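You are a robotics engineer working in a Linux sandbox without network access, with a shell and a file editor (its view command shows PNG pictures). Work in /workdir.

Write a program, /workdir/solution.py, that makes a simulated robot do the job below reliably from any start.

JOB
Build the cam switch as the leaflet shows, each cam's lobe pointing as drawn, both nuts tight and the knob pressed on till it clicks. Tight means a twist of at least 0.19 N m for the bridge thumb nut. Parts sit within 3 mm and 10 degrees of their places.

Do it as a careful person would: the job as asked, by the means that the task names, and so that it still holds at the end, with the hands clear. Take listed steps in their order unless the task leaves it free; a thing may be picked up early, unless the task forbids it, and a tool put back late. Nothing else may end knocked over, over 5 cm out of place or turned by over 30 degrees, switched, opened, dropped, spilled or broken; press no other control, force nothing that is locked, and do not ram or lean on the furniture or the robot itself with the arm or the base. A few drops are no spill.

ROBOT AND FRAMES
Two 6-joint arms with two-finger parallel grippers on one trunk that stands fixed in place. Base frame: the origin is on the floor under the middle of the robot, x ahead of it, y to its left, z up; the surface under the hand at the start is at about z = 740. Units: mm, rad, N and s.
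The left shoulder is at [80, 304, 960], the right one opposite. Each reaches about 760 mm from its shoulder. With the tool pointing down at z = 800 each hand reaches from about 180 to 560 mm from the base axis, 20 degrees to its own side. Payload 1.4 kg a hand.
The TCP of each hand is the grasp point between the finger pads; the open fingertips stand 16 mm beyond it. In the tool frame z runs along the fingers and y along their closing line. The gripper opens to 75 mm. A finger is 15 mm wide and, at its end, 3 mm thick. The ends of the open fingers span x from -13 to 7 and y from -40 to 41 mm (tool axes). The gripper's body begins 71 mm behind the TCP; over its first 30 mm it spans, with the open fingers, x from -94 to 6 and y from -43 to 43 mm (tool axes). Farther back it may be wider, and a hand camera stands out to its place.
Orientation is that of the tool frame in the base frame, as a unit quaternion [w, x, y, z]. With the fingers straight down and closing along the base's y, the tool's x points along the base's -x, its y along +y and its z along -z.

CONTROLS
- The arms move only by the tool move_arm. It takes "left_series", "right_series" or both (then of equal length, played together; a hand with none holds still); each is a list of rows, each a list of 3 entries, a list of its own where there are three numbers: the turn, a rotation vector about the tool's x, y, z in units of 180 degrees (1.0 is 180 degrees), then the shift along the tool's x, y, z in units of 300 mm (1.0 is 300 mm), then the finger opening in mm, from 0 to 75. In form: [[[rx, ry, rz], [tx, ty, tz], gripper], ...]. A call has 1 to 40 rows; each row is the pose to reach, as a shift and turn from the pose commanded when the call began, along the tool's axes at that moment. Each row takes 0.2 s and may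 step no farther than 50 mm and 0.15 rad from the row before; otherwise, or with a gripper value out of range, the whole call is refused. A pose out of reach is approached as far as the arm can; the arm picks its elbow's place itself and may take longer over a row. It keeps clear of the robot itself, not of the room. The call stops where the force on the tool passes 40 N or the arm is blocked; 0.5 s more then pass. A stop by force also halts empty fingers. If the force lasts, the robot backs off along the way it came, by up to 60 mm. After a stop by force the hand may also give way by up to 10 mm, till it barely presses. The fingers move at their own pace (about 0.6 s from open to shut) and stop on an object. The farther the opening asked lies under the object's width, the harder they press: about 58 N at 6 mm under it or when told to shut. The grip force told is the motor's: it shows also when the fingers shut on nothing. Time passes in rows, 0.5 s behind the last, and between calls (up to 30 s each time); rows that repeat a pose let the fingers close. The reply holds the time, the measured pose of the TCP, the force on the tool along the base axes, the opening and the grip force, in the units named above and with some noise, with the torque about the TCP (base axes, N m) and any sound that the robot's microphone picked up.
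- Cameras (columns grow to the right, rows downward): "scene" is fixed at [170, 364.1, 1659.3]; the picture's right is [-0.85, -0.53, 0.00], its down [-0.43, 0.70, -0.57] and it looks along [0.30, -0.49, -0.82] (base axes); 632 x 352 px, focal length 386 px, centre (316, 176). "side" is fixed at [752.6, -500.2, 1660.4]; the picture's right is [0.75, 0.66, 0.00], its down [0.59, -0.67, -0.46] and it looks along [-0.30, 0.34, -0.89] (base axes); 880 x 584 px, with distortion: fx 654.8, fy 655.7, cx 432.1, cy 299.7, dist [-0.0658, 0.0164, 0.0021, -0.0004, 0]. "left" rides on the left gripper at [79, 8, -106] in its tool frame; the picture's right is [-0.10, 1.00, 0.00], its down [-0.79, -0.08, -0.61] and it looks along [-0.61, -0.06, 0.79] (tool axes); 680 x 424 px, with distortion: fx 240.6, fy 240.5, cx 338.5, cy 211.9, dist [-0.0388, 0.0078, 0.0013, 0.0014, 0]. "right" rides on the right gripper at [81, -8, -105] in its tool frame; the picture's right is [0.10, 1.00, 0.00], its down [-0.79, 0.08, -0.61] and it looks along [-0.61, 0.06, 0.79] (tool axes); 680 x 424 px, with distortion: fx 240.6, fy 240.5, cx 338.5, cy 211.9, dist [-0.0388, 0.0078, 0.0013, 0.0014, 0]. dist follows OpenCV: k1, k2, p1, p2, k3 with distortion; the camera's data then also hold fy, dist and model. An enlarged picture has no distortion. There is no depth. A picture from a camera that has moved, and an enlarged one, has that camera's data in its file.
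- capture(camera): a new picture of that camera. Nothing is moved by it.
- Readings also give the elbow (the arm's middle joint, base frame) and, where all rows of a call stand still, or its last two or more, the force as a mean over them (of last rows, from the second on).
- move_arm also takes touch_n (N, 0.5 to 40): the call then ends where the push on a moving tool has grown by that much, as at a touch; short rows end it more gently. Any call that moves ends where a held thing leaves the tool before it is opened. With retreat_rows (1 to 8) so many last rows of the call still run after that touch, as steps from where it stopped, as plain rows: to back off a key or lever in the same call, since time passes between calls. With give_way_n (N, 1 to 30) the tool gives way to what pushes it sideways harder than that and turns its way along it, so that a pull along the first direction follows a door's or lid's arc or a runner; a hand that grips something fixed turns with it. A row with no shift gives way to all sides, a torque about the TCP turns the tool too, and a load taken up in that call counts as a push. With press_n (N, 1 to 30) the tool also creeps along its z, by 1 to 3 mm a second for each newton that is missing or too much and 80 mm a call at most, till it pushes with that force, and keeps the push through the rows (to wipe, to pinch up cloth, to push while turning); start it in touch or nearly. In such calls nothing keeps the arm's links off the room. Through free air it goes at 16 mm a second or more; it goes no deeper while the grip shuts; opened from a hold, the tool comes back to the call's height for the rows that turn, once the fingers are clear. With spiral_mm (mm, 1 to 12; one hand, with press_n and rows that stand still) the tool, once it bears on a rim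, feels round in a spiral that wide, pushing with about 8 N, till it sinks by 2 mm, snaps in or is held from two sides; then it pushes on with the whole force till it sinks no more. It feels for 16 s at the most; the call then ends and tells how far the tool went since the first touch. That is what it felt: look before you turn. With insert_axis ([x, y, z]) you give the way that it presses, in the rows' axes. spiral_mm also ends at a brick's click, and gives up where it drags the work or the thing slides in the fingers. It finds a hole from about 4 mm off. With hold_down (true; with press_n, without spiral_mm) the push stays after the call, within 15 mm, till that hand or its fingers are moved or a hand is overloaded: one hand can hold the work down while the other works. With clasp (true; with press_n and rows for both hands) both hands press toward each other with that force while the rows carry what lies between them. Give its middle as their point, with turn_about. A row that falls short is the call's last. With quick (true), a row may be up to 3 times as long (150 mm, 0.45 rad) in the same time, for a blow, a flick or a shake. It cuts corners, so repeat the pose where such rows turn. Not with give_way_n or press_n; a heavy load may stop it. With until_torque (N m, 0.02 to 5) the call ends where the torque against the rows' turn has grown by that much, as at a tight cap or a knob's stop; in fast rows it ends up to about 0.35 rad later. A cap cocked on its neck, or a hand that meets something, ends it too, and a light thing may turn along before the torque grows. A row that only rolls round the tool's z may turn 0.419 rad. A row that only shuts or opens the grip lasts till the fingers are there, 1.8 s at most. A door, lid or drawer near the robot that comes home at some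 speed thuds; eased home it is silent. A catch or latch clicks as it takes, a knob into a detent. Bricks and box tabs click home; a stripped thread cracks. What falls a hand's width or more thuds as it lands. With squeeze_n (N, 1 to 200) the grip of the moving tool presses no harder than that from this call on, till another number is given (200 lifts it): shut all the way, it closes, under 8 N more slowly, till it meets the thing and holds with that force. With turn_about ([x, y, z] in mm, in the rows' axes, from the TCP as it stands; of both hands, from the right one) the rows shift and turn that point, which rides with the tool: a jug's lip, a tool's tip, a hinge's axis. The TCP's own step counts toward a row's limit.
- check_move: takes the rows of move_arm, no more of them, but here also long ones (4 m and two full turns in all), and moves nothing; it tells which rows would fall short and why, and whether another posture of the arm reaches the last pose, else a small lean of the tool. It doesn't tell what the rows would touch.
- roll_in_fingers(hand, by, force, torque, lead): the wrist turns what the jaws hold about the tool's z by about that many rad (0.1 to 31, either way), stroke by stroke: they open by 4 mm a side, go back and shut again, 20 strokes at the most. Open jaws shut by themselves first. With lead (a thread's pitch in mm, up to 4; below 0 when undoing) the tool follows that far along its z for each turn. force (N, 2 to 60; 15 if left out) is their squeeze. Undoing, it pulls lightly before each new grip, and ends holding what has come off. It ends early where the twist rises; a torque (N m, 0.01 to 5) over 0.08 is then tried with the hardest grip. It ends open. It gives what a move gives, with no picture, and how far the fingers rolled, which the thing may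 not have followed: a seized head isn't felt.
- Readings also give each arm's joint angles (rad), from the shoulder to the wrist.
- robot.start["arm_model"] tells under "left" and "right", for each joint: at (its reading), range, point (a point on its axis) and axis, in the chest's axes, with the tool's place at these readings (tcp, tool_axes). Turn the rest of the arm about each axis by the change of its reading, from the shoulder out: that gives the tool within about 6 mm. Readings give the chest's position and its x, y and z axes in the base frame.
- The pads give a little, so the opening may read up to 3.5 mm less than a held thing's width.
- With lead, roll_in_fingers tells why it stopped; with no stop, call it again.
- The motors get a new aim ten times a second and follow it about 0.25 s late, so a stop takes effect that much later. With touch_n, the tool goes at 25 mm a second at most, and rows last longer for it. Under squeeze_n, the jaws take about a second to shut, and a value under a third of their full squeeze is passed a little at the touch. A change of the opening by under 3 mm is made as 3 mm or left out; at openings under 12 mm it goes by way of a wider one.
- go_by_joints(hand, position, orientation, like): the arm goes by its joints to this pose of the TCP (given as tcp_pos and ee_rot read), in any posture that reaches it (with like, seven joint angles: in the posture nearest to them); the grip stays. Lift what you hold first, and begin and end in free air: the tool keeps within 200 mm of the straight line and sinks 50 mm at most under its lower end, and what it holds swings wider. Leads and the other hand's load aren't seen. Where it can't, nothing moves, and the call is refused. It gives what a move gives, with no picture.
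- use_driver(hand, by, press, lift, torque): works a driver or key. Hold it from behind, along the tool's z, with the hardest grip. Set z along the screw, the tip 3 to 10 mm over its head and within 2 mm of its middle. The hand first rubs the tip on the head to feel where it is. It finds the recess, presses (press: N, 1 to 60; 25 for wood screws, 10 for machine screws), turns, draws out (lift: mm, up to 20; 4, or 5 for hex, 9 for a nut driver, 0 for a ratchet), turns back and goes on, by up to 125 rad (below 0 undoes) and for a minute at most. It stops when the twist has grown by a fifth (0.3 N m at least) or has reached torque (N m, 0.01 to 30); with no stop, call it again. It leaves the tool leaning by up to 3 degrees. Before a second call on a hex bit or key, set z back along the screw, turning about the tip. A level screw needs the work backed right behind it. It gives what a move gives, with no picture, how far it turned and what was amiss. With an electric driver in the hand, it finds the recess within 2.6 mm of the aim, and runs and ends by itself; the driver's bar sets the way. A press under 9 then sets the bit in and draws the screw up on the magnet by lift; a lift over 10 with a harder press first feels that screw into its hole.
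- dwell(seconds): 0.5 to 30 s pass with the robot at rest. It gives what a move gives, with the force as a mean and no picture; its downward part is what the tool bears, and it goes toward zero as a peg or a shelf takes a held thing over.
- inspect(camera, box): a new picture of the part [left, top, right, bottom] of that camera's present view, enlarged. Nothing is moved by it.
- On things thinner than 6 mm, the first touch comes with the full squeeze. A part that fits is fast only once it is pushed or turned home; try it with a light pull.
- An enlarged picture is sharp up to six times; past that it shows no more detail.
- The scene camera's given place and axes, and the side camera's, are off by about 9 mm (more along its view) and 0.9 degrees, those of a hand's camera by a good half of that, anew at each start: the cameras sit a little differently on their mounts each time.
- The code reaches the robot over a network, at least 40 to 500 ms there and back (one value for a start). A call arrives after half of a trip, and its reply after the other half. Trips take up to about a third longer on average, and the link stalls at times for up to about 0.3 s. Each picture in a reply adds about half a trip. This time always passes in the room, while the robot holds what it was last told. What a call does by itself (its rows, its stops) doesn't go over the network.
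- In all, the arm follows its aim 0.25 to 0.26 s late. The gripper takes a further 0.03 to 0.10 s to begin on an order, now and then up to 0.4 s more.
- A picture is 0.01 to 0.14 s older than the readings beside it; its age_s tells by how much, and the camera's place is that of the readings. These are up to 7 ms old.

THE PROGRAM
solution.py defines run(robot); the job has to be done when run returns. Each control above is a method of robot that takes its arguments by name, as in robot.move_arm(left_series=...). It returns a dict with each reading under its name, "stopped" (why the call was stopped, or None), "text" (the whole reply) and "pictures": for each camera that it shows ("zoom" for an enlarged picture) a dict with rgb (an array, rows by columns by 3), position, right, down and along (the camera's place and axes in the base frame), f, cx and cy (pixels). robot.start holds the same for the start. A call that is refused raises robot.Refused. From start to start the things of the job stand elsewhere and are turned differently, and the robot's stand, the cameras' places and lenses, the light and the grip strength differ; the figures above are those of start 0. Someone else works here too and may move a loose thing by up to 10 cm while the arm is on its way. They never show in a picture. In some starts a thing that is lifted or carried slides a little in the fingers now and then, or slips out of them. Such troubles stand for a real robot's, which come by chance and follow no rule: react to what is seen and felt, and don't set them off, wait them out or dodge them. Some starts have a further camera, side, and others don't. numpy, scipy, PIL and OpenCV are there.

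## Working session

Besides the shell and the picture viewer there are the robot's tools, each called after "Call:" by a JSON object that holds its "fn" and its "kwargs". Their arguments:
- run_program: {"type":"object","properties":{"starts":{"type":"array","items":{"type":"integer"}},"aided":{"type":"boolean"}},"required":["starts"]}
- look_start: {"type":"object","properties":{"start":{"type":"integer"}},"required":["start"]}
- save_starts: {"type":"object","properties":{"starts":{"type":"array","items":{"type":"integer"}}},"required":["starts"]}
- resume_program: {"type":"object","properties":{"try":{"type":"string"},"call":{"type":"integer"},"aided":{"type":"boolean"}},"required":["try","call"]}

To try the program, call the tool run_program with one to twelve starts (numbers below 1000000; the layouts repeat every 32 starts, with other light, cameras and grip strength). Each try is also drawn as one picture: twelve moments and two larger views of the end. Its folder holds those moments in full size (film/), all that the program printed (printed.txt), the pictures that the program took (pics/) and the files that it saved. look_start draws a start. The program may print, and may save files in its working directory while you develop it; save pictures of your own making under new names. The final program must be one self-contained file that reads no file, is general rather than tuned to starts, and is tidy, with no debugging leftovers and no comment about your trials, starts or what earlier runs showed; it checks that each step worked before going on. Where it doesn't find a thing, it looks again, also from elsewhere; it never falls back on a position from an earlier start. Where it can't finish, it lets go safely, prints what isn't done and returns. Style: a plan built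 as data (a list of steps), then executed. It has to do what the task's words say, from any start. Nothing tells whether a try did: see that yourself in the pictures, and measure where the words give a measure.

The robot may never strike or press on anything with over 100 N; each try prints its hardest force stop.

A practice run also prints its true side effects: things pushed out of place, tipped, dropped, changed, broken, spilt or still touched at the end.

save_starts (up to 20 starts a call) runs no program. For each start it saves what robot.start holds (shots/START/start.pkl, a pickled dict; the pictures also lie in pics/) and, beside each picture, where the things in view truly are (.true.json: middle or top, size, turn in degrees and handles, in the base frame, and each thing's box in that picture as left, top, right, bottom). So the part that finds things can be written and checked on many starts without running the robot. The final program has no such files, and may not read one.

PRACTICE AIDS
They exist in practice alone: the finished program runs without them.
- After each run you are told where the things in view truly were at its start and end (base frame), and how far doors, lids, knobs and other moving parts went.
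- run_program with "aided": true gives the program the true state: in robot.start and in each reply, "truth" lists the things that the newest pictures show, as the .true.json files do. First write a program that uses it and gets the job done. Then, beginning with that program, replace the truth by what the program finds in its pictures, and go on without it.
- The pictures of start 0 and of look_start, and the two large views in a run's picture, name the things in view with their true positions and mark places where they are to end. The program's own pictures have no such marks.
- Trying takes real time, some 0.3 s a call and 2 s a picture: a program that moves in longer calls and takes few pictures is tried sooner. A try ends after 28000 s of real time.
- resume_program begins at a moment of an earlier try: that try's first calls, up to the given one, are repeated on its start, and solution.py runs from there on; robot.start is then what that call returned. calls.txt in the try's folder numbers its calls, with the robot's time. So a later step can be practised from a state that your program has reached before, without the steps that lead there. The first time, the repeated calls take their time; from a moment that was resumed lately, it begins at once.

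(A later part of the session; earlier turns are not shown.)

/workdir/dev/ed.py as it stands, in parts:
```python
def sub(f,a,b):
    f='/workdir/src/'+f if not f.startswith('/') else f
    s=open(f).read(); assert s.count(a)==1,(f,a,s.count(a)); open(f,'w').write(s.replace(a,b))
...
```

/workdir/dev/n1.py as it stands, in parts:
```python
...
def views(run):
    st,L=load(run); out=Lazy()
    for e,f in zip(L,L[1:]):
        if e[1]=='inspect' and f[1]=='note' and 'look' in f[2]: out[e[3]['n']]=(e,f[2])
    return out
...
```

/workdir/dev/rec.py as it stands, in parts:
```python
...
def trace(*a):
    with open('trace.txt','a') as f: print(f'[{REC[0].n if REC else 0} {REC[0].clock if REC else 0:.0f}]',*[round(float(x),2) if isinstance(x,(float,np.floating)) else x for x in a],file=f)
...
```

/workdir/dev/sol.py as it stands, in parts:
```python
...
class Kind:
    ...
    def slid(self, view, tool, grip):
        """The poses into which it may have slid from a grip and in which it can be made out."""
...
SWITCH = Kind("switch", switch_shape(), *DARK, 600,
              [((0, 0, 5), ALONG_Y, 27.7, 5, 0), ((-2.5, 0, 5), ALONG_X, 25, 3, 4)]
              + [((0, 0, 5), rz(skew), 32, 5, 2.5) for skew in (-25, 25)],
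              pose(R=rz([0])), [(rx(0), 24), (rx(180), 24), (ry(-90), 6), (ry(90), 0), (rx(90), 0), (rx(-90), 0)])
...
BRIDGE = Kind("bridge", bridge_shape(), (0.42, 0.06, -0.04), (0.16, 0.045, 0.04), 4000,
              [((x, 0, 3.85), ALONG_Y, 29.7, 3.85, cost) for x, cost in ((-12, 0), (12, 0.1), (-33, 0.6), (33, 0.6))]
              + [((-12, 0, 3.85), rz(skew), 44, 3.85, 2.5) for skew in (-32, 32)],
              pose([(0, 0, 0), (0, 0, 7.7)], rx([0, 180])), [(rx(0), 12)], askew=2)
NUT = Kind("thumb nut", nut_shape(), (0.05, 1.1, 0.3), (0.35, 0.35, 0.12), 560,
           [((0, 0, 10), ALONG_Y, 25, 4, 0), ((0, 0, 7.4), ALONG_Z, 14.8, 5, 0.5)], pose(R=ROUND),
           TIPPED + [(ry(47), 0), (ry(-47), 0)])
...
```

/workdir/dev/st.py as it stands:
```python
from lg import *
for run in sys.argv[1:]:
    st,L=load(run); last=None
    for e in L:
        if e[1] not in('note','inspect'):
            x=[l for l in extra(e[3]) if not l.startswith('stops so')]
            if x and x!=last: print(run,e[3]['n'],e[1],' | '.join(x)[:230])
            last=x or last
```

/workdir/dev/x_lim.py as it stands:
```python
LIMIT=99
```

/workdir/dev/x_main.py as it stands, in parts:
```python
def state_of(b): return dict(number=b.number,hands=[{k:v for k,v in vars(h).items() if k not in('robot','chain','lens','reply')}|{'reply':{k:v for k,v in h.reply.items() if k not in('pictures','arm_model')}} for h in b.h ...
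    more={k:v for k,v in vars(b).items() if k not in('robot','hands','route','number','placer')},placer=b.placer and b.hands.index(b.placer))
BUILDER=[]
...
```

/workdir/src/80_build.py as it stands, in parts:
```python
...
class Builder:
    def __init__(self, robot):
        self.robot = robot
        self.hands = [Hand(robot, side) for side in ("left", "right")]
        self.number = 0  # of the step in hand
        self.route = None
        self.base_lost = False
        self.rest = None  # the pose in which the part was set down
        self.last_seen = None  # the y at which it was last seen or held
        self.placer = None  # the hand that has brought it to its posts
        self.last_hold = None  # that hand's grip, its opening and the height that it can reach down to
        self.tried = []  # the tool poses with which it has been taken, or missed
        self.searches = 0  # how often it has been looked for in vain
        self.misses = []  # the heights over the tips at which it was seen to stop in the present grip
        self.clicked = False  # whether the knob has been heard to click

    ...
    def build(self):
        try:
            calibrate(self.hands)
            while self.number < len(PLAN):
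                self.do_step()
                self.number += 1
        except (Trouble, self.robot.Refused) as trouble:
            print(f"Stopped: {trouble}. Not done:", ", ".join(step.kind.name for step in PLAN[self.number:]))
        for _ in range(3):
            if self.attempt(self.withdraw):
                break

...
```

View /workdir/v/m.png

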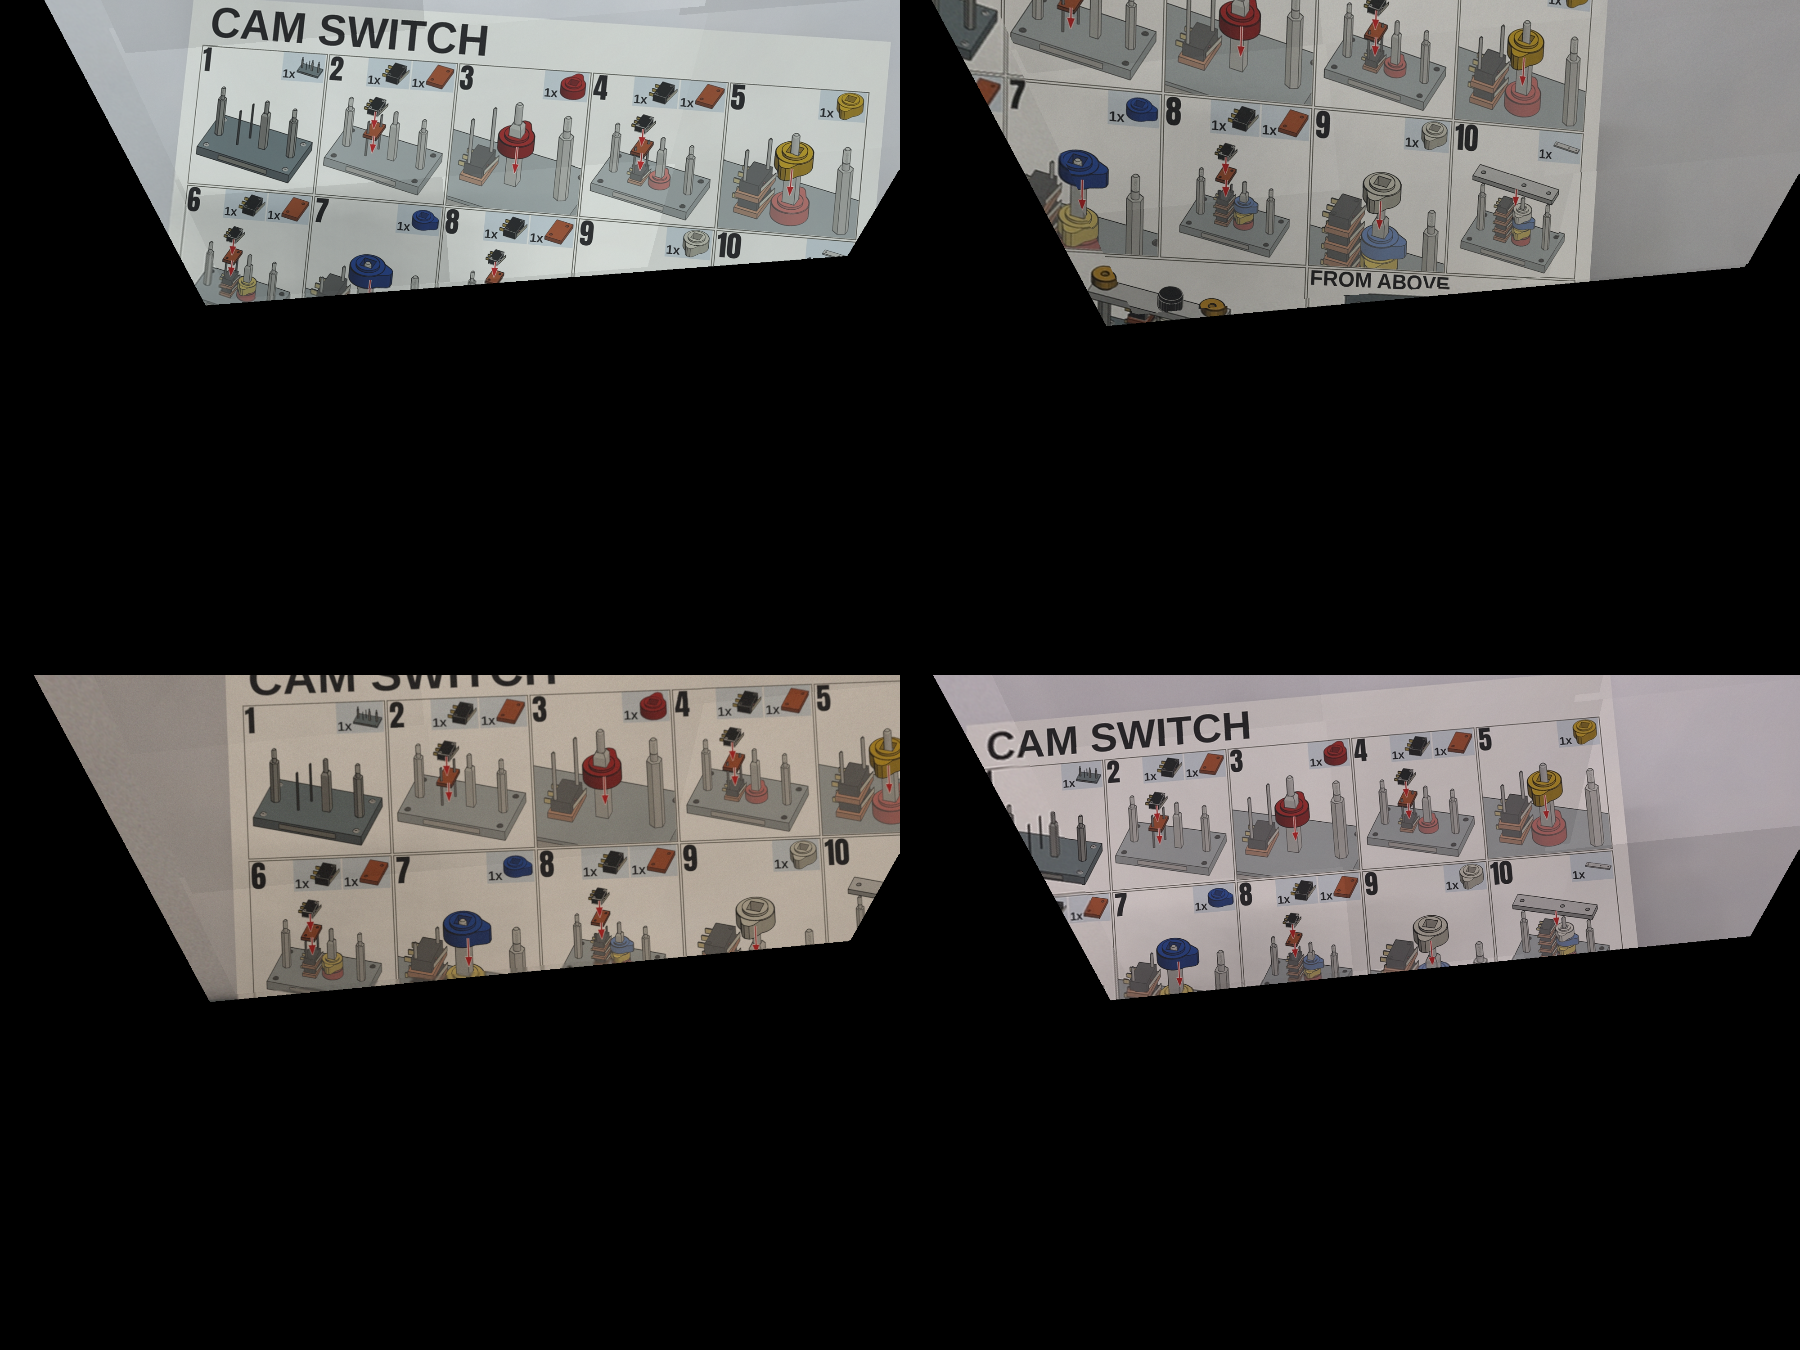

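View /workdir/runs/033_start84/film.png

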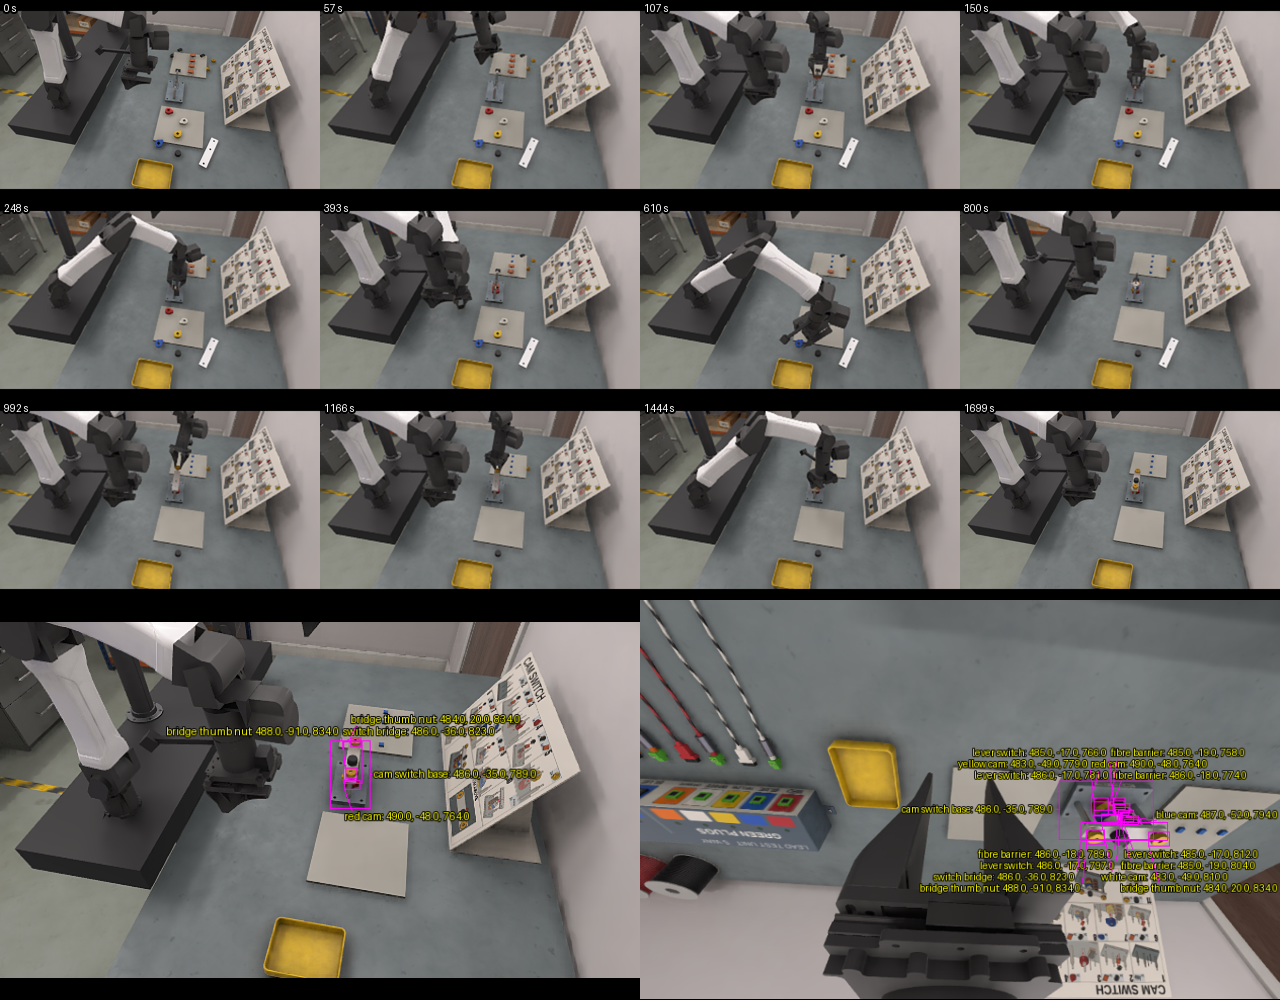

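```bash
cd /workdir/dev; python3 - <<'E'
from ed import *
sub('80_build.py','''        self.robot = robot
        self.hands''','''        self.setbacks = Trouble, robot.Refused, ValueError, cv2.error  # the last two come of pictures that fit nothing
        self.hands''')
sub('80_build.py','''        except (Trouble, self.robot.Refused) as trouble:
            print(f"Stopped''','''        except self.setbacks as trouble:
            print(f"Stopped''')
sub('80_build.py','''        except (Trouble, self.robot.Refused) as trouble:
            trace('TROUBLE', trouble)''','''        except self.setbacks as trouble:
            trace('TROUBLE', trouble if isinstance(trouble, Trouble) else traceback.format_exc())''')
E
grep -n "self.robot" ../src/80_build.py; sed -i "s/if k not in('robot','hands','route','number','placer')/if k not in('robot','setbacks','hands','route','number','placer')/" x_main.py; cd ..; dev/build.sh dev/rec.py dev/x_main.py dev/x_lim.py; cd dev; python3 - <<'E'
from n1 import *
V=views('033_start81'); v=V[596]; i=v.info
for kind in (BRIDGE,SWITCH,NUT): print(len(kind.slid(v,i['tool'],i['grip'])))
E
df -h /workdir | tail -1; du -sh ../runs
```

```text
210
30
45
/dev/vda        252G  9.7G   72G  12% /
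7.9G	../runs
```

Call:
{"fn": "run_program", "kwargs": {"starts": [59,60,61,62,63,64,65,66,67,68,70,71]}}

```text
start 59: the program ran to its end; ended at 1791 s after 967 calls; force stops 0; side effects: none; picture: runs/035_start59/film.png
truly, at the start (base frame, mm): cam switch base middle [510.0, -140.0, 789.0], turned -98.0 degrees; fibre barrier middle [550.0, 183.0, 757.0], turned -90.0 degrees; lever switch middle [668.0, 154.0, 745.0], turned -70.0 degrees; red cam middle [488.0, -305.0, 756.0], turned -77.0 degrees; fibre barrier middle [550.0, 131.0, 757.0], turned -90.0 degrees; lever switch middle [664.0, 247.0, 745.0], turned -34.0 degrees; yellow cam middle [529.0, -443.0, 752.0], turned -95.0 degrees; fibre barrier middle [550.0, 79.0, 757.0], turned -90.0 degrees; lever switch middle [480.0, 81.0, 753.0], turned -90.0 degrees; blue cam middle [437.0, -458.0, 748.0], turned -164.0 degrees; fibre barrier middle [550.0, 27.0, 757.0], turned -90.0 degrees; lever switch middle [427.0, 173.0, 750.0], turned -64.0 degrees; white cam middle [545.0, -301.0, 756.0], turned 94.0 degrees; switch bridge middle [575.0, -436.0, 751.0], turned -90.0 degrees; bridge thumb nut middle [440.0, 247.0, 747.0], turned 5.0 degrees; bridge thumb nut middle [609.0, 65.0, 755.0], turned -90.0 degrees
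truly, at the end (base frame, mm): cam switch base middle [509.0, -140.0, 789.0], turned -98.0 degrees; fibre barrier middle [512.0, -123.0, 789.0], turned 83.0 degrees; lever switch middle [512.0, -122.0, 797.0], turned -98.0 degrees; red cam middle [511.0, -154.0, 764.0], turned -8.0 degrees; fibre barrier middle [512.0, -124.0, 804.0], turned -98.0 degrees; lever switch middle [512.0, -122.0, 781.0], turned -98.0 degrees; yellow cam middle [504.0, -153.0, 779.0], turned 172.0 degrees; fibre barrier middle [512.0, -124.0, 774.0], turned -97.0 degrees; lever switch middle [512.0, -122.0, 766.0], turned -98.0 degrees; blue cam middle [507.0, -157.0, 794.0], turned -98.0 degrees; fibre barrier middle [511.0, -124.0, 758.0], turned -97.0 degrees; lever switch middle [512.0, -122.0, 812.0], turned -98.0 degrees; white cam middle [504.0, -153.0, 810.0], turned 172.0 degrees; switch bridge middle [509.0, -140.0, 823.0], turned -98.0 degrees; bridge thumb nut middle [517.0, -85.0, 834.0], turned 3.0 degrees; bridge thumb nut middle [502.0, -196.0, 834.0], turned 23.0 degrees
Trying again: the switch cannot be made out in the hand.
Trying again: the knob is no longer where it was seen.
real 4390 cpu 144 MB 270

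start 60: the program ran to its end; ended at 1763 s after 980 calls; force stops 0; side effects: none; picture: runs/035_start60/film.png
truly, at the start (base frame, mm): cam switch base middle [526.0, 2.0, 789.0], turned -86.0 degrees; fibre barrier middle [550.0, 283.0, 757.0], turned -90.0 degrees; lever switch middle [442.0, 305.0, 753.0], turned 65.0 degrees; red cam middle [477.0, -173.0, 756.0], turned 0.0 degrees; fibre barrier middle [550.0, 231.0, 757.0], turned -90.0 degrees; lever switch middle [604.0, 244.0, 753.0], turned 60.0 degrees; yellow cam middle [449.0, -234.0, 756.0], turned -142.0 degrees; fibre barrier middle [550.0, 179.0, 757.0], turned -90.0 degrees; lever switch middle [457.0, 156.0, 753.0], turned -72.0 degrees; blue cam middle [443.0, -321.0, 756.0], turned -65.0 degrees; fibre barrier middle [550.0, 127.0, 757.0], turned -90.0 degrees; lever switch middle [424.0, 214.0, 747.0], turned -180.0 degrees; white cam middle [560.0, -194.0, 756.0], turned 170.0 degrees; switch bridge middle [633.0, -327.0, 752.0], turned 146.0 degrees; bridge thumb nut middle [501.0, 287.0, 755.0], turned 53.0 degrees; bridge thumb nut middle [642.0, 148.0, 751.0], turned -100.0 degrees
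truly, at the end (base frame, mm): cam switch base middle [526.0, 3.0, 789.0], turned -86.0 degrees; fibre barrier middle [525.0, 20.0, 774.0], turned -87.0 degrees; lever switch middle [525.0, 21.0, 781.0], turned -88.0 degrees; red cam middle [530.0, -10.0, 764.0], turned 4.0 degrees; fibre barrier middle [525.0, 20.0, 789.0], turned -88.0 degrees; lever switch middle [525.0, 22.0, 812.0], turned -86.0 degrees; yellow cam middle [523.0, -11.0, 779.0], turned -176.0 degrees; fibre barrier middle [525.0, 20.0, 758.0], turned -85.0 degrees; lever switch middle [525.0, 21.0, 797.0], turned -86.0 degrees; blue cam middle [527.0, -14.0, 794.0], turned -86.0 degrees; fibre barrier middle [525.0, 20.0, 804.0], turned -86.0 degrees; lever switch middle [525.0, 21.0, 766.0], turned -86.0 degrees; white cam middle [523.0, -11.0, 810.0], turned -176.0 degrees; switch bridge middle [526.0, 3.0, 823.0], turned -86.0 degrees; bridge thumb nut middle [522.0, 59.0, 834.0], turned -52.0 degrees; bridge thumb nut middle [530.0, -53.0, 834.0], turned 62.0 degrees
real 4661 cpu 139 MB 274

start 61: the program ran to its end; ended at 1799 s after 939 calls; force stops 0; side effects: none; picture: runs/035_start61/film.png
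truly, at the start (base frame, mm): cam switch base middle [537.0, -11.0, 789.0], turned -66.0 degrees; fibre barrier middle [550.0, 283.0, 757.0], turned -90.0 degrees; lever switch middle [645.0, 330.0, 745.0], turned 40.0 degrees; red cam middle [477.0, -173.0, 756.0], turned 0.0 degrees; fibre barrier middle [550.0, 231.0, 757.0], turned -90.0 degrees; lever switch middle [453.0, 210.0, 753.0], turned -53.0 degrees; yellow cam middle [436.0, -375.0, 748.0], turned -101.0 degrees; fibre barrier middle [550.0, 179.0, 757.0], turned -90.0 degrees; lever switch middle [610.0, 163.0, 753.0], turned 14.0 degrees; blue cam middle [569.0, -339.0, 752.0], turned -149.0 degrees; fibre barrier middle [550.0, 127.0, 757.0], turned -90.0 degrees; lever switch middle [480.0, 128.0, 753.0], turned -90.0 degrees; white cam middle [547.0, -198.0, 756.0], turned 77.0 degrees; switch bridge middle [603.0, -235.0, 752.0], turned -90.0 degrees; bridge thumb nut middle [551.0, 342.0, 747.0], turned -143.0 degrees; bridge thumb nut middle [427.0, 288.0, 752.0], turned 174.0 degrees
truly, at the end (base frame, mm): cam switch base middle [536.0, -12.0, 789.0], turned -68.0 degrees; fibre barrier middle [529.0, 4.0, 804.0], turned -68.0 degrees; lever switch middle [528.0, 6.0, 812.0], turned -68.0 degrees; red cam middle [544.0, -22.0, 764.0], turned 24.0 degrees; fibre barrier middle [529.0, 4.0, 789.0], turned -69.0 degrees; lever switch middle [529.0, 5.0, 766.0], turned -68.0 degrees; yellow cam middle [538.0, -25.0, 779.0], turned -157.0 degrees; fibre barrier middle [529.0, 4.0, 774.0], turned -68.0 degrees; lever switch middle [529.0, 5.0, 797.0], turned -68.0 degrees; blue cam middle [542.0, -27.0, 794.0], turned -68.0 degrees; fibre barrier middle [529.0, 4.0, 758.0], turned -69.0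 degrees; lever switch middle [529.0, 5.0, 781.0], turned -67.0 degrees; white cam middle [537.0, -25.0, 810.0], turned -157.0 degrees; switch bridge middle [535.0, -11.0, 823.0], turned -68.0 degrees; bridge thumb nut middle [514.0, 40.0, 834.0], turned 148.0 degrees; bridge thumb nut middle [557.0, -63.0, 834.0], turned 142.0 degrees
real 4448 cpu 128 MB 280

start 62: the program ran to its end; ended at 1641 s after 918 calls; force stops 0; side effects: none; picture: runs/035_start62/film.png
truly, at the start (base frame, mm): cam switch base middle [515.0, -44.0, 789.0], turned -91.0 degrees; fibre barrier middle [550.0, 283.0, 757.0], turned -90.0 degrees; lever switch middle [563.0, 353.0, 745.0], turned 26.0 degrees; red cam middle [476.0, -173.0, 756.0], turned 0.0 degrees; fibre barrier middle [550.0, 231.0, 757.0], turned -90.0 degrees; lever switch middle [480.0, 232.0, 753.0], turned -90.0 degrees; yellow cam middle [500.0, -233.0, 756.0], turned -177.0 degrees; fibre barrier middle [550.0, 179.0, 757.0], turned -90.0 degrees; lever switch middle [429.0, 284.0, 751.0], turned -118.0 degrees; blue cam middle [521.0, -316.0, 756.0], turned -157.0 degrees; fibre barrier middle [550.0, 127.0, 757.0], turned -90.0 degrees; lever switch middle [480.0, 128.0, 753.0], turned -90.0 degrees; white cam middle [540.0, -173.0, 756.0], turned 0.0 degrees; switch bridge middle [668.0, -300.0, 749.0], turned 164.0 degrees; bridge thumb nut middle [436.0, 197.0, 755.0], turned -137.0 degrees; bridge thumb nut middle [609.0, 148.0, 755.0], turned 57.0 degrees
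truly, at the end (base frame, mm): cam switch base middle [514.0, -44.0, 789.0], turned -91.0 degrees; fibre barrier middle [515.0, -27.0, 804.0], turned -91.0 degrees; lever switch middle [515.0, -25.0, 797.0], turned -91.0 degrees; red cam middle [518.0, -57.0, 764.0], turned -1.0 degrees; fibre barrier middle [514.0, -27.0, 789.0], turned -91.0 degrees; lever switch middle [515.0, -25.0, 781.0], turned -91.0 degrees; yellow cam middle [511.0, -57.0, 779.0], turned 179.0 degrees; fibre barrier middle [515.0, -27.0, 774.0], turned -93.0 degrees; lever switch middle [515.0, -26.0, 812.0], turned -91.0 degrees; blue cam middle [514.0, -61.0, 794.0], turned -91.0 degrees; fibre barrier middle [515.0, -27.0, 758.0], turned -92.0 degrees; lever switch middle [515.0, -26.0, 766.0], turned -91.0 degrees; white cam middle [511.0, -57.0, 810.0], turned 180.0 degrees; switch bridge middle [514.0, -44.0, 823.0], turned -90.0 degrees; bridge thumb nut middle [515.0, 12.0, 834.0], turned -154.0 degrees; bridge thumb nut middle [513.0, -100.0, 834.0], turned 27.0 degrees
Trying again: the switch is no longer where it was seen.
real 4270 cpu 153 MB 277

start 63: the program ran to its end; ended at 2553 s after 1111 calls; force stops 0; side effects: none; picture: runs/035_start63/film.png
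truly, at the start (base frame, mm): cam switch base middle [550.0, -135.0, 789.0], turned -109.0 degrees; fibre barrier middle [550.0, 183.0, 757.0], turned -90.0 degrees; lever switch middle [608.0, 296.0, 745.0], turned -78.0 degrees; red cam middle [488.0, -283.0, 756.0], turned -180.0 degrees; fibre barrier middle [550.0, 131.0, 757.0], turned -90.0 degrees; lever switch middle [504.0, 91.0, 753.0], turned 103.0 degrees; yellow cam middle [535.0, -341.0, 756.0], turned 123.0 degrees; fibre barrier middle [550.0, 79.0, 757.0], turned -90.0 degrees; lever switch middle [430.0, 136.0, 751.0], turned 100.0 degrees; blue cam middle [474.0, -476.0, 748.0], turned -71.0 degrees; fibre barrier middle [550.0, 27.0, 757.0], turned -90.0 degrees; lever switch middle [503.0, 38.0, 753.0], turned 173.0 degrees; white cam middle [541.0, -273.0, 756.0], turned 0.0 degrees; switch bridge middle [603.0, -335.0, 752.0], turned -90.0 degrees; bridge thumb nut middle [601.0, 182.0, 755.0], turned -105.0 degrees; bridge thumb nut middle [622.0, 25.0, 755.0], turned -60.0 degrees
truly, at the end (base frame, mm): cam switch base middle [550.0, -135.0, 789.0], turned -109.0 degrees; fibre barrier middle [556.0, -119.0, 789.0], turned -109.0 degrees; lever switch middle [555.0, -118.0, 812.0], turned -109.0 degrees; red cam middle [549.0, -149.0, 764.0], turned -19.0 degrees; fibre barrier middle [555.0, -119.0, 774.0], turned -109.0 degrees; lever switch middle [555.0, -117.0, 781.0], turned -109.0 degrees; yellow cam middle [542.0, -146.0, 779.0], turned 160.0 degrees; fibre barrier middle [555.0, -119.0, 804.0], turned -109.0 degrees; lever switch middle [556.0, -117.0, 766.0], turned -109.0 degrees; blue cam middle [544.0, -150.0, 794.0], turned -108.0 degrees; fibre barrier middle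 [555.0, -119.0, 758.0], turned -110.0 degrees; lever switch middle [555.0, -117.0, 797.0], turned -109.0 degrees; white cam middle [542.0, -146.0, 810.0], turned 161.0 degrees; switch bridge middle [549.0, -135.0, 823.0], turned -109.0 degrees; bridge thumb nut middle [568.0, -82.0, 834.0], turned 84.0 degrees; bridge thumb nut middle [531.0, -188.0, 834.0], turned -33.0 degrees
Trying again: a place is out of the left arm's reach.
Trying again: the right arm was stopped on its way.
real 5908 cpu 155 MB 290

start 64: the program ran to its end; ended at 2056 s after 899 calls; force stops 0; side effects: none; picture: runs/035_start64/film.png
truly, at the start (base frame, mm): cam switch base middle [502.0, -123.0, 789.0], turned -94.0 degrees; fibre barrier middle [550.0, 183.0, 757.0], turned -90.0 degrees; lever switch middle [665.0, 189.0, 745.0], turned 38.0 degrees; red cam middle [474.0, -306.0, 756.0], turned -25.0 degrees; fibre barrier middle [550.0, 131.0, 757.0], turned -90.0 degrees; lever switch middle [665.0, 109.0, 745.0], turned -117.0 degrees; yellow cam middle [460.0, -427.0, 756.0], turned 31.0 degrees; fibre barrier middle [550.0, 79.0, 757.0], turned -90.0 degrees; lever switch middle [424.0, 190.0, 747.0], turned 0.0 degrees; blue cam middle [562.0, -442.0, 752.0], turned -124.0 degrees; fibre barrier middle [550.0, 27.0, 757.0], turned -90.0 degrees; lever switch middle [480.0, 28.0, 753.0], turned -90.0 degrees; white cam middle [541.0, -273.0, 756.0], turned 0.0 degrees; switch bridge middle [603.0, -335.0, 752.0], turned -90.0 degrees; bridge thumb nut middle [437.0, 256.0, 747.0], turned -125.0 degrees; bridge thumb nut middle [603.0, 58.0, 755.0], turned 118.0 degrees
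truly, at the end (base frame, mm): cam switch base middle [502.0, -123.0, 789.0], turned -94.0 degrees; fibre barrier middle [504.0, -107.0, 774.0], turned -94.0 degrees; lever switch middle [503.0, -105.0, 812.0], turned -94.0 degrees; red cam middle [504.0, -137.0, 764.0], turned -5.0 degrees; fibre barrier middle [503.0, -107.0, 804.0], turned -95.0 degrees; lever switch middle [503.0, -105.0, 797.0], turned -94.0 degrees; yellow cam middle [498.0, -136.0, 779.0], turned 175.0 degrees; fibre barrier middle [503.0, -106.0, 758.0], turned 85.0 degrees; lever switch middle [504.0, -105.0, 766.0], turned -94.0 degrees; blue cam middle [501.0, -140.0, 794.0], turned -95.0 degrees; fibre barrier middle [503.0, -107.0, 789.0], turned -95.0 degrees; lever switch middle [503.0, -105.0, 781.0], turned -94.0 degrees; white cam middle [497.0, -136.0, 810.0], turned 175.0 degrees; switch bridge middle [502.0, -123.0, 823.0], turned -94.0 degrees; bridge thumb nut middle [506.0, -68.0, 834.0], turned -171.0 degrees; bridge thumb nut middle [498.0, -179.0, 834.0], turned 38.0 degrees
Trying again: there is no room to take the switch.
real 4894 cpu 135 MB 283

start 65: the program ran to its end; ended at 1995 s after 952 calls; force stops 0; side effects: none; picture: runs/035_start65/film.png
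truly, at the start (base frame, mm): cam switch base middle [502.0, 37.0, 789.0], turned -55.0 degrees; fibre barrier middle [550.0, 333.0, 757.0], turned -90.0 degrees; lever switch middle [605.0, 326.0, 753.0], turned -173.0 degrees; red cam middle [474.0, -138.0, 756.0], turned 69.0 degrees; fibre barrier middle [550.0, 281.0, 757.0], turned -90.0 degrees; lever switch middle [647.0, 388.0, 745.0], turned -29.0 degrees; yellow cam middle [484.0, -226.0, 756.0], turned 119.0 degrees; fibre barrier middle [550.0, 229.0, 757.0], turned -90.0 degrees; lever switch middle [645.0, 193.0, 750.0], turned 132.0 degrees; blue cam middle [537.0, -310.0, 748.0], turned 146.0 degrees; fibre barrier middle [550.0, 177.0, 757.0], turned -90.0 degrees; lever switch middle [467.0, 202.0, 753.0], turned 160.0 degrees; white cam middle [541.0, -123.0, 756.0], turned 0.0 degrees; switch bridge middle [606.0, -195.0, 752.0], turned -176.0 degrees; bridge thumb nut middle [482.0, 386.0, 747.0], turned 71.0 degrees; bridge thumb nut middle [594.0, 190.0, 755.0], turned 174.0 degrees
truly, at the end (base frame, mm): cam switch base middle [502.0, 37.0, 789.0], turned -55.0 degrees; fibre barrier middle [492.0, 52.0, 804.0], turned -55.0 degrees; lever switch middle [491.0, 53.0, 781.0], turned -55.0 degrees; red cam middle [512.0, 29.0, 764.0], turned 35.0 degrees; fibre barrier middle [492.0, 51.0, 789.0], turned -55.0 degrees; lever switch middle [491.0, 52.0, 812.0], turned -54.0 degrees; yellow cam middle [507.0, 25.0, 779.0], turned -144.0 degrees; fibre barrier middle [492.0, 52.0, 774.0], turned -55.0 degrees; lever switch middle [491.0, 52.0, 797.0], turned -55.0 degrees; blue cam middle [511.0, 24.0, 794.0], turned -55.0 degrees; fibre barrier middle [492.0, 52.0, 758.0], turned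 125.0 degrees; lever switch middle [491.0, 53.0, 766.0], turned -55.0 degrees; white cam middle [506.0, 25.0, 810.0], turned -145.0 degrees; switch bridge middle [502.0, 37.0, 823.0], turned -55.0 degrees; bridge thumb nut middle [470.0, 83.0, 834.0], turned -176.0 degrees; bridge thumb nut middle [534.0, -8.0, 834.0], turned 150.0 degrees
Trying again: the switch cannot be made out in the hand.
real 5269 cpu 138 MB 272

start 66: the program ran to its end; ended at 1744 s after 870 calls; force stops 0; side effects: none; picture: runs/035_start66/film.png
truly, at the start (base frame, mm): cam switch base middle [487.0, 66.0, 789.0], turned -107.0 degrees; fibre barrier middle [550.0, 383.0, 757.0], turned -90.0 degrees; lever switch middle [488.0, 390.0, 753.0], turned -36.0 degrees; red cam middle [477.0, -73.0, 756.0], turned 0.0 degrees; fibre barrier middle [550.0, 331.0, 757.0], turned -90.0 degrees; lever switch middle [494.0, 459.0, 745.0], turned -130.0 degrees; yellow cam middle [477.0, -277.0, 748.0], turned 118.0 degrees; fibre barrier middle [550.0, 279.0, 757.0], turned -90.0 degrees; lever switch middle [480.0, 280.0, 753.0], turned -90.0 degrees; blue cam middle [542.0, -169.0, 756.0], turned 153.0 degrees; fibre barrier middle [550.0, 227.0, 757.0], turned -90.0 degrees; lever switch middle [480.0, 228.0, 753.0], turned -90.0 degrees; white cam middle [553.0, -102.0, 756.0], turned 66.0 degrees; switch bridge middle [603.0, -135.0, 752.0], turned -90.0 degrees; bridge thumb nut middle [634.0, 347.0, 755.0], turned -3.0 degrees; bridge thumb nut middle [426.0, 321.0, 751.0], turned 110.0 degrees
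truly, at the end (base frame, mm): cam switch base middle [487.0, 66.0, 789.0], turned -108.0 degrees; fibre barrier middle [492.0, 83.0, 789.0], turned 71.0 degrees; lever switch middle [492.0, 84.0, 812.0], turned -108.0 degrees; red cam middle [486.0, 53.0, 764.0], turned -18.0 degrees; fibre barrier middle [492.0, 82.0, 758.0], turned 72.0 degrees; lever switch middle [492.0, 84.0, 797.0], turned -107.0 degrees; yellow cam middle [479.0, 55.0, 779.0], turned 164.0 degrees; fibre barrier middle [492.0, 83.0, 774.0], turned -108.0 degrees; lever switch middle [492.0, 84.0, 781.0], turned -109.0 degrees; blue cam middle [482.0, 51.0, 794.0], turned -108.0 degrees; fibre barrier middle [492.0, 83.0, 804.0], turned -108.0 degrees; lever switch middle [492.0, 84.0, 766.0], turned -108.0 degrees; white cam middle [479.0, 55.0, 810.0], turned 163.0 degrees; switch bridge middle [486.0, 67.0, 823.0], turned -108.0 degrees; bridge thumb nut middle [469.0, 13.0, 834.0], turned -119.0 degrees; bridge thumb nut middle [504.0, 120.0, 834.0], turned 154.0 degrees
Trying again: the left arm was stopped on its way.
real 4315 cpu 122 MB 254

start 67: the program ran to its end; ended at 2087 s after 1030 calls; force stops 0; side effects: none; picture: runs/035_start67/film.png
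truly, at the start (base frame, mm): cam switch base middle [542.0, 85.0, 789.0], turned -77.0 degrees; fibre barrier middle [550.0, 383.0, 757.0], turned -90.0 degrees; lever switch middle [623.0, 393.0, 753.0], turned 128.0 degrees; red cam middle [438.0, -101.0, 756.0], turned 148.0 degrees; fibre barrier middle [550.0, 331.0, 757.0], turned -90.0 degrees; lever switch middle [480.0, 332.0, 753.0], turned -90.0 degrees; yellow cam middle [543.0, -239.0, 753.0], turned -64.0 degrees; fibre barrier middle [550.0, 279.0, 757.0], turned -90.0 degrees; lever switch middle [627.0, 262.0, 753.0], turned 12.0 degrees; blue cam middle [478.0, -262.0, 748.0], turned -86.0 degrees; fibre barrier middle [550.0, 227.0, 757.0], turned -90.0 degrees; lever switch middle [429.0, 343.0, 751.0], turned 139.0 degrees; white cam middle [541.0, -73.0, 756.0], turned 0.0 degrees; switch bridge middle [625.0, -146.0, 752.0], turned 95.0 degrees; bridge thumb nut middle [601.0, 445.0, 747.0], turned 1.0 degrees; bridge thumb nut middle [644.0, 199.0, 749.0], turned 89.0 degrees
truly, at the end (base frame, mm): cam switch base middle [542.0, 85.0, 789.0], turned -77.0 degrees; fibre barrier middle [538.0, 101.0, 774.0], turned 103.0 degrees; lever switch middle [537.0, 103.0, 781.0], turned -77.0 degrees; red cam middle [548.0, 73.0, 764.0], turned 15.0 degrees; fibre barrier middle [538.0, 101.0, 789.0], turned 104.0 degrees; lever switch middle [538.0, 103.0, 766.0], turned -77.0 degrees; yellow cam middle [541.0, 71.0, 779.0], turned -168.0 degrees; fibre barrier middle [538.0, 101.0, 758.0], turned -78.0 degrees; lever switch middle [538.0, 103.0, 797.0], turned -77.0 degrees; blue cam middle [545.0, 69.0, 794.0], turned -76.0 degrees; fibre barrier middle [538.0, 102.0, 804.0], turned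 -77.0 degrees; lever switch middle [538.0, 102.0, 812.0], turned -77.0 degrees; white cam middle [541.0, 71.0, 810.0], turned -166.0 degrees; switch bridge middle [542.0, 85.0, 823.0], turned -77.0 degrees; bridge thumb nut middle [529.0, 139.0, 834.0], turned -85.0 degrees; bridge thumb nut middle [554.0, 30.0, 834.0], turned 14.0 degrees
Trying again: the switch is no longer where it was seen.
real 5126 cpu 145 MB 228

start 68: the program ran to its end; ended at 2180 s after 1085 calls; force stops 0; side effects: none; picture: runs/035_start68/film.png
truly, at the start (base frame, mm): cam switch base middle [531.0, -4.0, 789.0], turned -83.0 degrees; fibre barrier middle [550.0, 283.0, 757.0], turned -90.0 degrees; lever switch middle [570.0, 330.0, 745.0], turned -40.0 degrees; red cam middle [532.0, -197.0, 756.0], turned -94.0 degrees; fibre barrier middle [550.0, 231.0, 757.0], turned -90.0 degrees; lever switch middle [504.0, 343.0, 745.0], turned -161.0 degrees; yellow cam middle [443.0, -286.0, 756.0], turned -80.0 degrees; fibre barrier middle [550.0, 179.0, 757.0], turned -90.0 degrees; lever switch middle [424.0, 287.0, 747.0], turned -180.0 degrees; blue cam middle [612.0, -254.0, 756.0], turned 153.0 degrees; fibre barrier middle [550.0, 127.0, 757.0], turned -90.0 degrees; lever switch middle [598.0, 129.0, 753.0], turned -56.0 degrees; white cam middle [584.0, -195.0, 756.0], turned -66.0 degrees; switch bridge middle [481.0, -364.0, 744.0], turned -8.0 degrees; bridge thumb nut middle [480.0, 242.0, 755.0], turned 92.0 degrees; bridge thumb nut middle [422.0, 231.0, 752.0], turned -96.0 degrees
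truly, at the end (base frame, mm): cam switch base middle [531.0, -4.0, 789.0], turned -84.0 degrees; fibre barrier middle [529.0, 13.0, 804.0], turned -84.0 degrees; lever switch middle [529.0, 14.0, 797.0], turned -85.0 degrees; red cam middle [536.0, -17.0, 764.0], turned 7.0 degrees; fibre barrier middle [529.0, 13.0, 774.0], turned -83.0 degrees; lever switch middle [529.0, 14.0, 781.0], turned -84.0 degrees; yellow cam middle [528.0, -18.0, 779.0], turned -174.0 degrees; fibre barrier middle [529.0, 13.0, 789.0], turned -82.0 degrees; lever switch middle [529.0, 14.0, 766.0], turned -84.0 degrees; blue cam middle [532.0, -20.0, 794.0], turned -85.0 degrees; fibre barrier middle [530.0, 13.0, 758.0], turned -84.0 degrees; lever switch middle [529.0, 14.0, 812.0], turned -84.0 degrees; white cam middle [529.0, -18.0, 810.0], turned -172.0 degrees; switch bridge middle [531.0, -4.0, 823.0], turned -83.0 degrees; bridge thumb nut middle [537.0, -60.0, 834.0], turned 98.0 degrees; bridge thumb nut middle [525.0, 52.0, 834.0], turned 59.0 degrees
real 5112 cpu 178 MB 283

start 70: the program ran to its end; ended at 1759 s after 901 calls; force stops 0; side effects: none; picture: runs/035_start70/film.png
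truly, at the start (base frame, mm): cam switch base middle [526.0, -85.0, 789.0], turned -68.0 degrees; fibre barrier middle [550.0, 233.0, 757.0], turned -90.0 degrees; lever switch middle [453.0, 303.0, 745.0], turned 77.0 degrees; red cam middle [435.0, -228.0, 756.0], turned -107.0 degrees; fibre barrier middle [550.0, 181.0, 757.0], turned -90.0 degrees; lever switch middle [525.0, 288.0, 745.0], turned 25.0 degrees; yellow cam middle [436.0, -405.0, 748.0], turned 173.0 degrees; fibre barrier middle [550.0, 129.0, 757.0], turned -90.0 degrees; lever switch middle [467.0, 132.0, 753.0], turned -79.0 degrees; blue cam middle [565.0, -425.0, 748.0], turned 137.0 degrees; fibre barrier middle [550.0, 77.0, 757.0], turned -90.0 degrees; lever switch middle [480.0, 78.0, 753.0], turned -90.0 degrees; white cam middle [526.0, -267.0, 756.0], turned 154.0 degrees; switch bridge middle [603.0, -285.0, 752.0], turned -90.0 degrees; bridge thumb nut middle [608.0, 241.0, 755.0], turned 55.0 degrees; bridge thumb nut middle [630.0, 86.0, 755.0], turned -43.0 degrees
truly, at the end (base frame, mm): cam switch base middle [523.0, -88.0, 789.0], turned -72.0 degrees; fibre barrier middle [518.0, -72.0, 774.0], turned -72.0 degrees; lever switch middle [518.0, -70.0, 766.0], turned -72.0 degrees; red cam middle [531.0, -99.0, 764.0], turned 18.0 degrees; fibre barrier middle [518.0, -72.0, 758.0], turned -72.0 degrees; lever switch middle [517.0, -70.0, 812.0], turned -72.0 degrees; yellow cam middle [524.0, -101.0, 779.0], turned -162.0 degrees; fibre barrier middle [518.0, -72.0, 789.0], turned -72.0 degrees; lever switch middle [517.0, -71.0, 781.0], turned -72.0 degrees; blue cam middle [528.0, -104.0, 794.0], turned -72.0 degrees; fibre barrier middle [518.0, -72.0, 804.0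], turned -72.0 degrees; lever switch middle [517.0, -71.0, 797.0], turned -73.0 degrees; white cam middle [524.0, -101.0, 810.0], turned -162.0 degrees; switch bridge middle [523.0, -87.0, 823.0], turned -72.0 degrees; bridge thumb nut middle [506.0, -35.0, 834.0], turned -134.0 degrees; bridge thumb nut middle [541.0, -141.0, 834.0], turned 147.0 degrees
Trying again: the switch is no longer where it was seen.
Trying again: the left arm was stopped on its way.
real 4168 cpu 136 MB 290

start 71: the program ran to its end; ended at 1861 s after 948 calls; force stops 0; side effects: none; picture: runs/035_start71/film.png
truly, at the start (base frame, mm): cam switch base middle [515.0, 79.0, 789.0], turned -55.0 degrees; fibre barrier middle [550.0, 383.0, 757.0], turned -90.0 degrees; lever switch middle [557.0, 451.0, 745.0], turned -32.0 degrees; red cam middle [424.0, -102.0, 752.0], turned 81.0 degrees; fibre barrier middle [550.0, 331.0, 757.0], turned -90.0 degrees; lever switch middle [642.0, 359.0, 750.0], turned 140.0 degrees; yellow cam middle [561.0, -166.0, 756.0], turned 126.0 degrees; fibre barrier middle [550.0, 279.0, 757.0], turned -90.0 degrees; lever switch middle [427.0, 379.0, 751.0], turned -134.0 degrees; blue cam middle [492.0, -183.0, 756.0], turned 171.0 degrees; fibre barrier middle [550.0, 227.0, 757.0], turned -90.0 degrees; lever switch middle [629.0, 225.0, 753.0], turned 167.0 degrees; white cam middle [511.0, -107.0, 756.0], turned -77.0 degrees; switch bridge middle [629.0, -175.0, 752.0], turned 84.0 degrees; bridge thumb nut middle [661.0, 440.0, 747.0], turned 99.0 degrees; bridge thumb nut middle [465.0, 278.0, 755.0], turned 114.0 degrees
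truly, at the end (base frame, mm): cam switch base middle [515.0, 79.0, 789.0], turned -55.0 degrees; fibre barrier middle [505.0, 94.0, 789.0], turned -55.0 degrees; lever switch middle [505.0, 94.0, 766.0], turned -56.0 degrees; red cam middle [525.0, 70.0, 764.0], turned 36.0 degrees; fibre barrier middle [505.0, 94.0, 774.0], turned -55.0 degrees; lever switch middle [504.0, 94.0, 797.0], turned -55.0 degrees; yellow cam middle [519.0, 66.0, 779.0], turned -146.0 degrees; fibre barrier middle [505.0, 93.0, 758.0], turned -56.0 degrees; lever switch middle [504.0, 94.0, 812.0], turned -56.0 degrees; blue cam middle [524.0, 66.0, 794.0], turned -55.0 degrees; fibre barrier middle [505.0, 93.0, 804.0], turned -56.0 degrees; lever switch middle [505.0, 94.0, 781.0], turned -56.0 degrees; white cam middle [519.0, 66.0, 810.0], turned -146.0 degrees; switch bridge middle [515.0, 79.0, 823.0], turned -56.0 degrees; bridge thumb nut middle [546.0, 33.0, 834.0], turned 35.0 degrees; bridge thumb nut middle [483.0, 125.0, 834.0], turned 46.0 degrees
Trying again: the switch cannot be made out in the hand.
real 4957 cpu 141 MB 279
```

```bash
cd /workdir; for d in runs/035*; do echo "== $(basename $d) $(grep -c ' press ' $d/trace.txt) $(grep ' press ' $d/trace.txt | tail -1 | cut -d']' -f2-) | $(grep 'SEAT 15' $d/trace.txt | tail -1| cut -d']' -f2)"; grep "tighten" $d/trace.txt | sed 's/  */ /g' | rev | cut -c1-60 | rev; grep TROUBLE $d/trace.txt; done; cd dev; python3 st.py $(cd ../runs; ls -d 035*) | grep -v "heard: snap$" | cut -c1-200
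```

```text
== 035_start59 4  press 22 [4.3, 1.3, 21.3] snap |  SEAT 15 0.75 [ 0.03 -0.34  0.68
[119 192] TROUBLE the switch cannot be made out in the hand
[926 1731] TROUBLE the knob is no longer where it was seen
== 035_start60 6  press 30 [-1.4, -0.2, 3.9] snap |  SEAT 15 0.79 [-0.12  0.04  0.34
== 035_start61 4  press 22 [0.9, -0.4, 1.3] snap |  SEAT 15 0.78 [0.04 0.1  0.48
== 035_start62 6  press 30 [0.6, 0.4, 25.9] snap |  SEAT 15 0.83 [-0.    0.06  0.79
[103 161] TROUBLE the switch is no longer where it was seen
== 035_start63 6  press 30 [-3.9, -2.3, 25.9] snap |  SEAT 15 0.83 [-0.25  0.19  0.06
[572 1168] TROUBLE a place is out of the left arm's reach
[902 2016] TROUBLE the right arm was stopped on its way
== 035_start64 4  press 22 [5.3, 1.8, 20.4] snap |  SEAT 15 0.8 [0.17 0.   0.56
[95 204] TROUBLE there is no room to take the switch
== 035_start65 5  press 26 [-1.4, 0.1, 23.0] snap |  SEAT 15 0.85 [0.16 0.19 0.21
[376 677] TROUBLE the switch cannot be made out in the hand
== 035_start66 4  press 22 [2.9, -2.2, 21.0] snap |  SEAT 15 0.79 [-0.07  0.18  0.28
[704 1319] TROUBLE the left arm was stopped on its way
== 035_start67 3  press 18 [1.8, -1.4, 16.4] snap |  SEAT 15 0.85 [-0.01  0.13  0.19
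[93 154] TROUBLE the switch is no longer where it was seen
== 035_start68 7  press 34 [0.4, -1.0, 4.3] snap |  SEAT 15 0.74 [-0.06  0.1   0.43
== 035_start70 6  press 30 [-1.0, -0.6, 25.5] snap |  SEAT 15 0.8 [-0.07  0.22  0.07
[224 365] TROUBLE the switch is no longer where it was seen
[707 1293] TROUBLE the left arm was stopped on its way
== 035_start71 4  press 22 [-2.1, 1.2, 19.4] snap |  SEAT 15 0.81 [-0.25  0.18  0.59
[334 520] TROUBLE the switch cannot be made out in the hand
035_start60 973 move_arm heard: snap | stopped in row 4 (right hand): the arm was blocked; the commanded pose is now the measured one
035_start61 932 move_arm heard: snap | stopped in row 4 (right hand): the arm was blocked; the commanded pose is now the measured one
035_start63 902 move_arm stopped in row 5 (right hand): the held thing left the tool; the commanded pose is now the measured one
035_start66 704 move_arm stopped in row 8 (left hand): the held thing left the tool; the commanded pose is now the measured one
035_start68 1076 move_arm stopped in row 4 (right hand): the arm was blocked; the commanded pose is now the measured one
035_start68 1077 move_arm stopped in row 8 (right hand): the arm was blocked; the commanded pose is now the measured one
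035_start68 1078 move_arm heard: snap | stopped in row 7 (right hand): the arm was blocked; the commanded pose is now the measured one
035_start70 707 move_arm stopped in row 6 (left hand): the held thing left the tool; the commanded pose is now the measured onebash: rev: command not found
bash: rev: command not found
bash: rev: command not found
bash: rev: command not found
bash: rev: command not found
bash: rev: command not found
bash: rev: command not found
bash: rev: command not found
bash: rev: command not found
bash: rev: command not found
bash: rev: command not found
bash: rev: command not found
bash: rev: command not found
bash: rev: command not found
bash: rev: command not found
bash: rev: command not found
bash: rev: command not found
bash: rev: command not found
bash: rev: command not found
bash: rev: command not found
bash: rev: command not found
bash: rev: command not found
bash: rev: command not found
bash: rev: command not found
```

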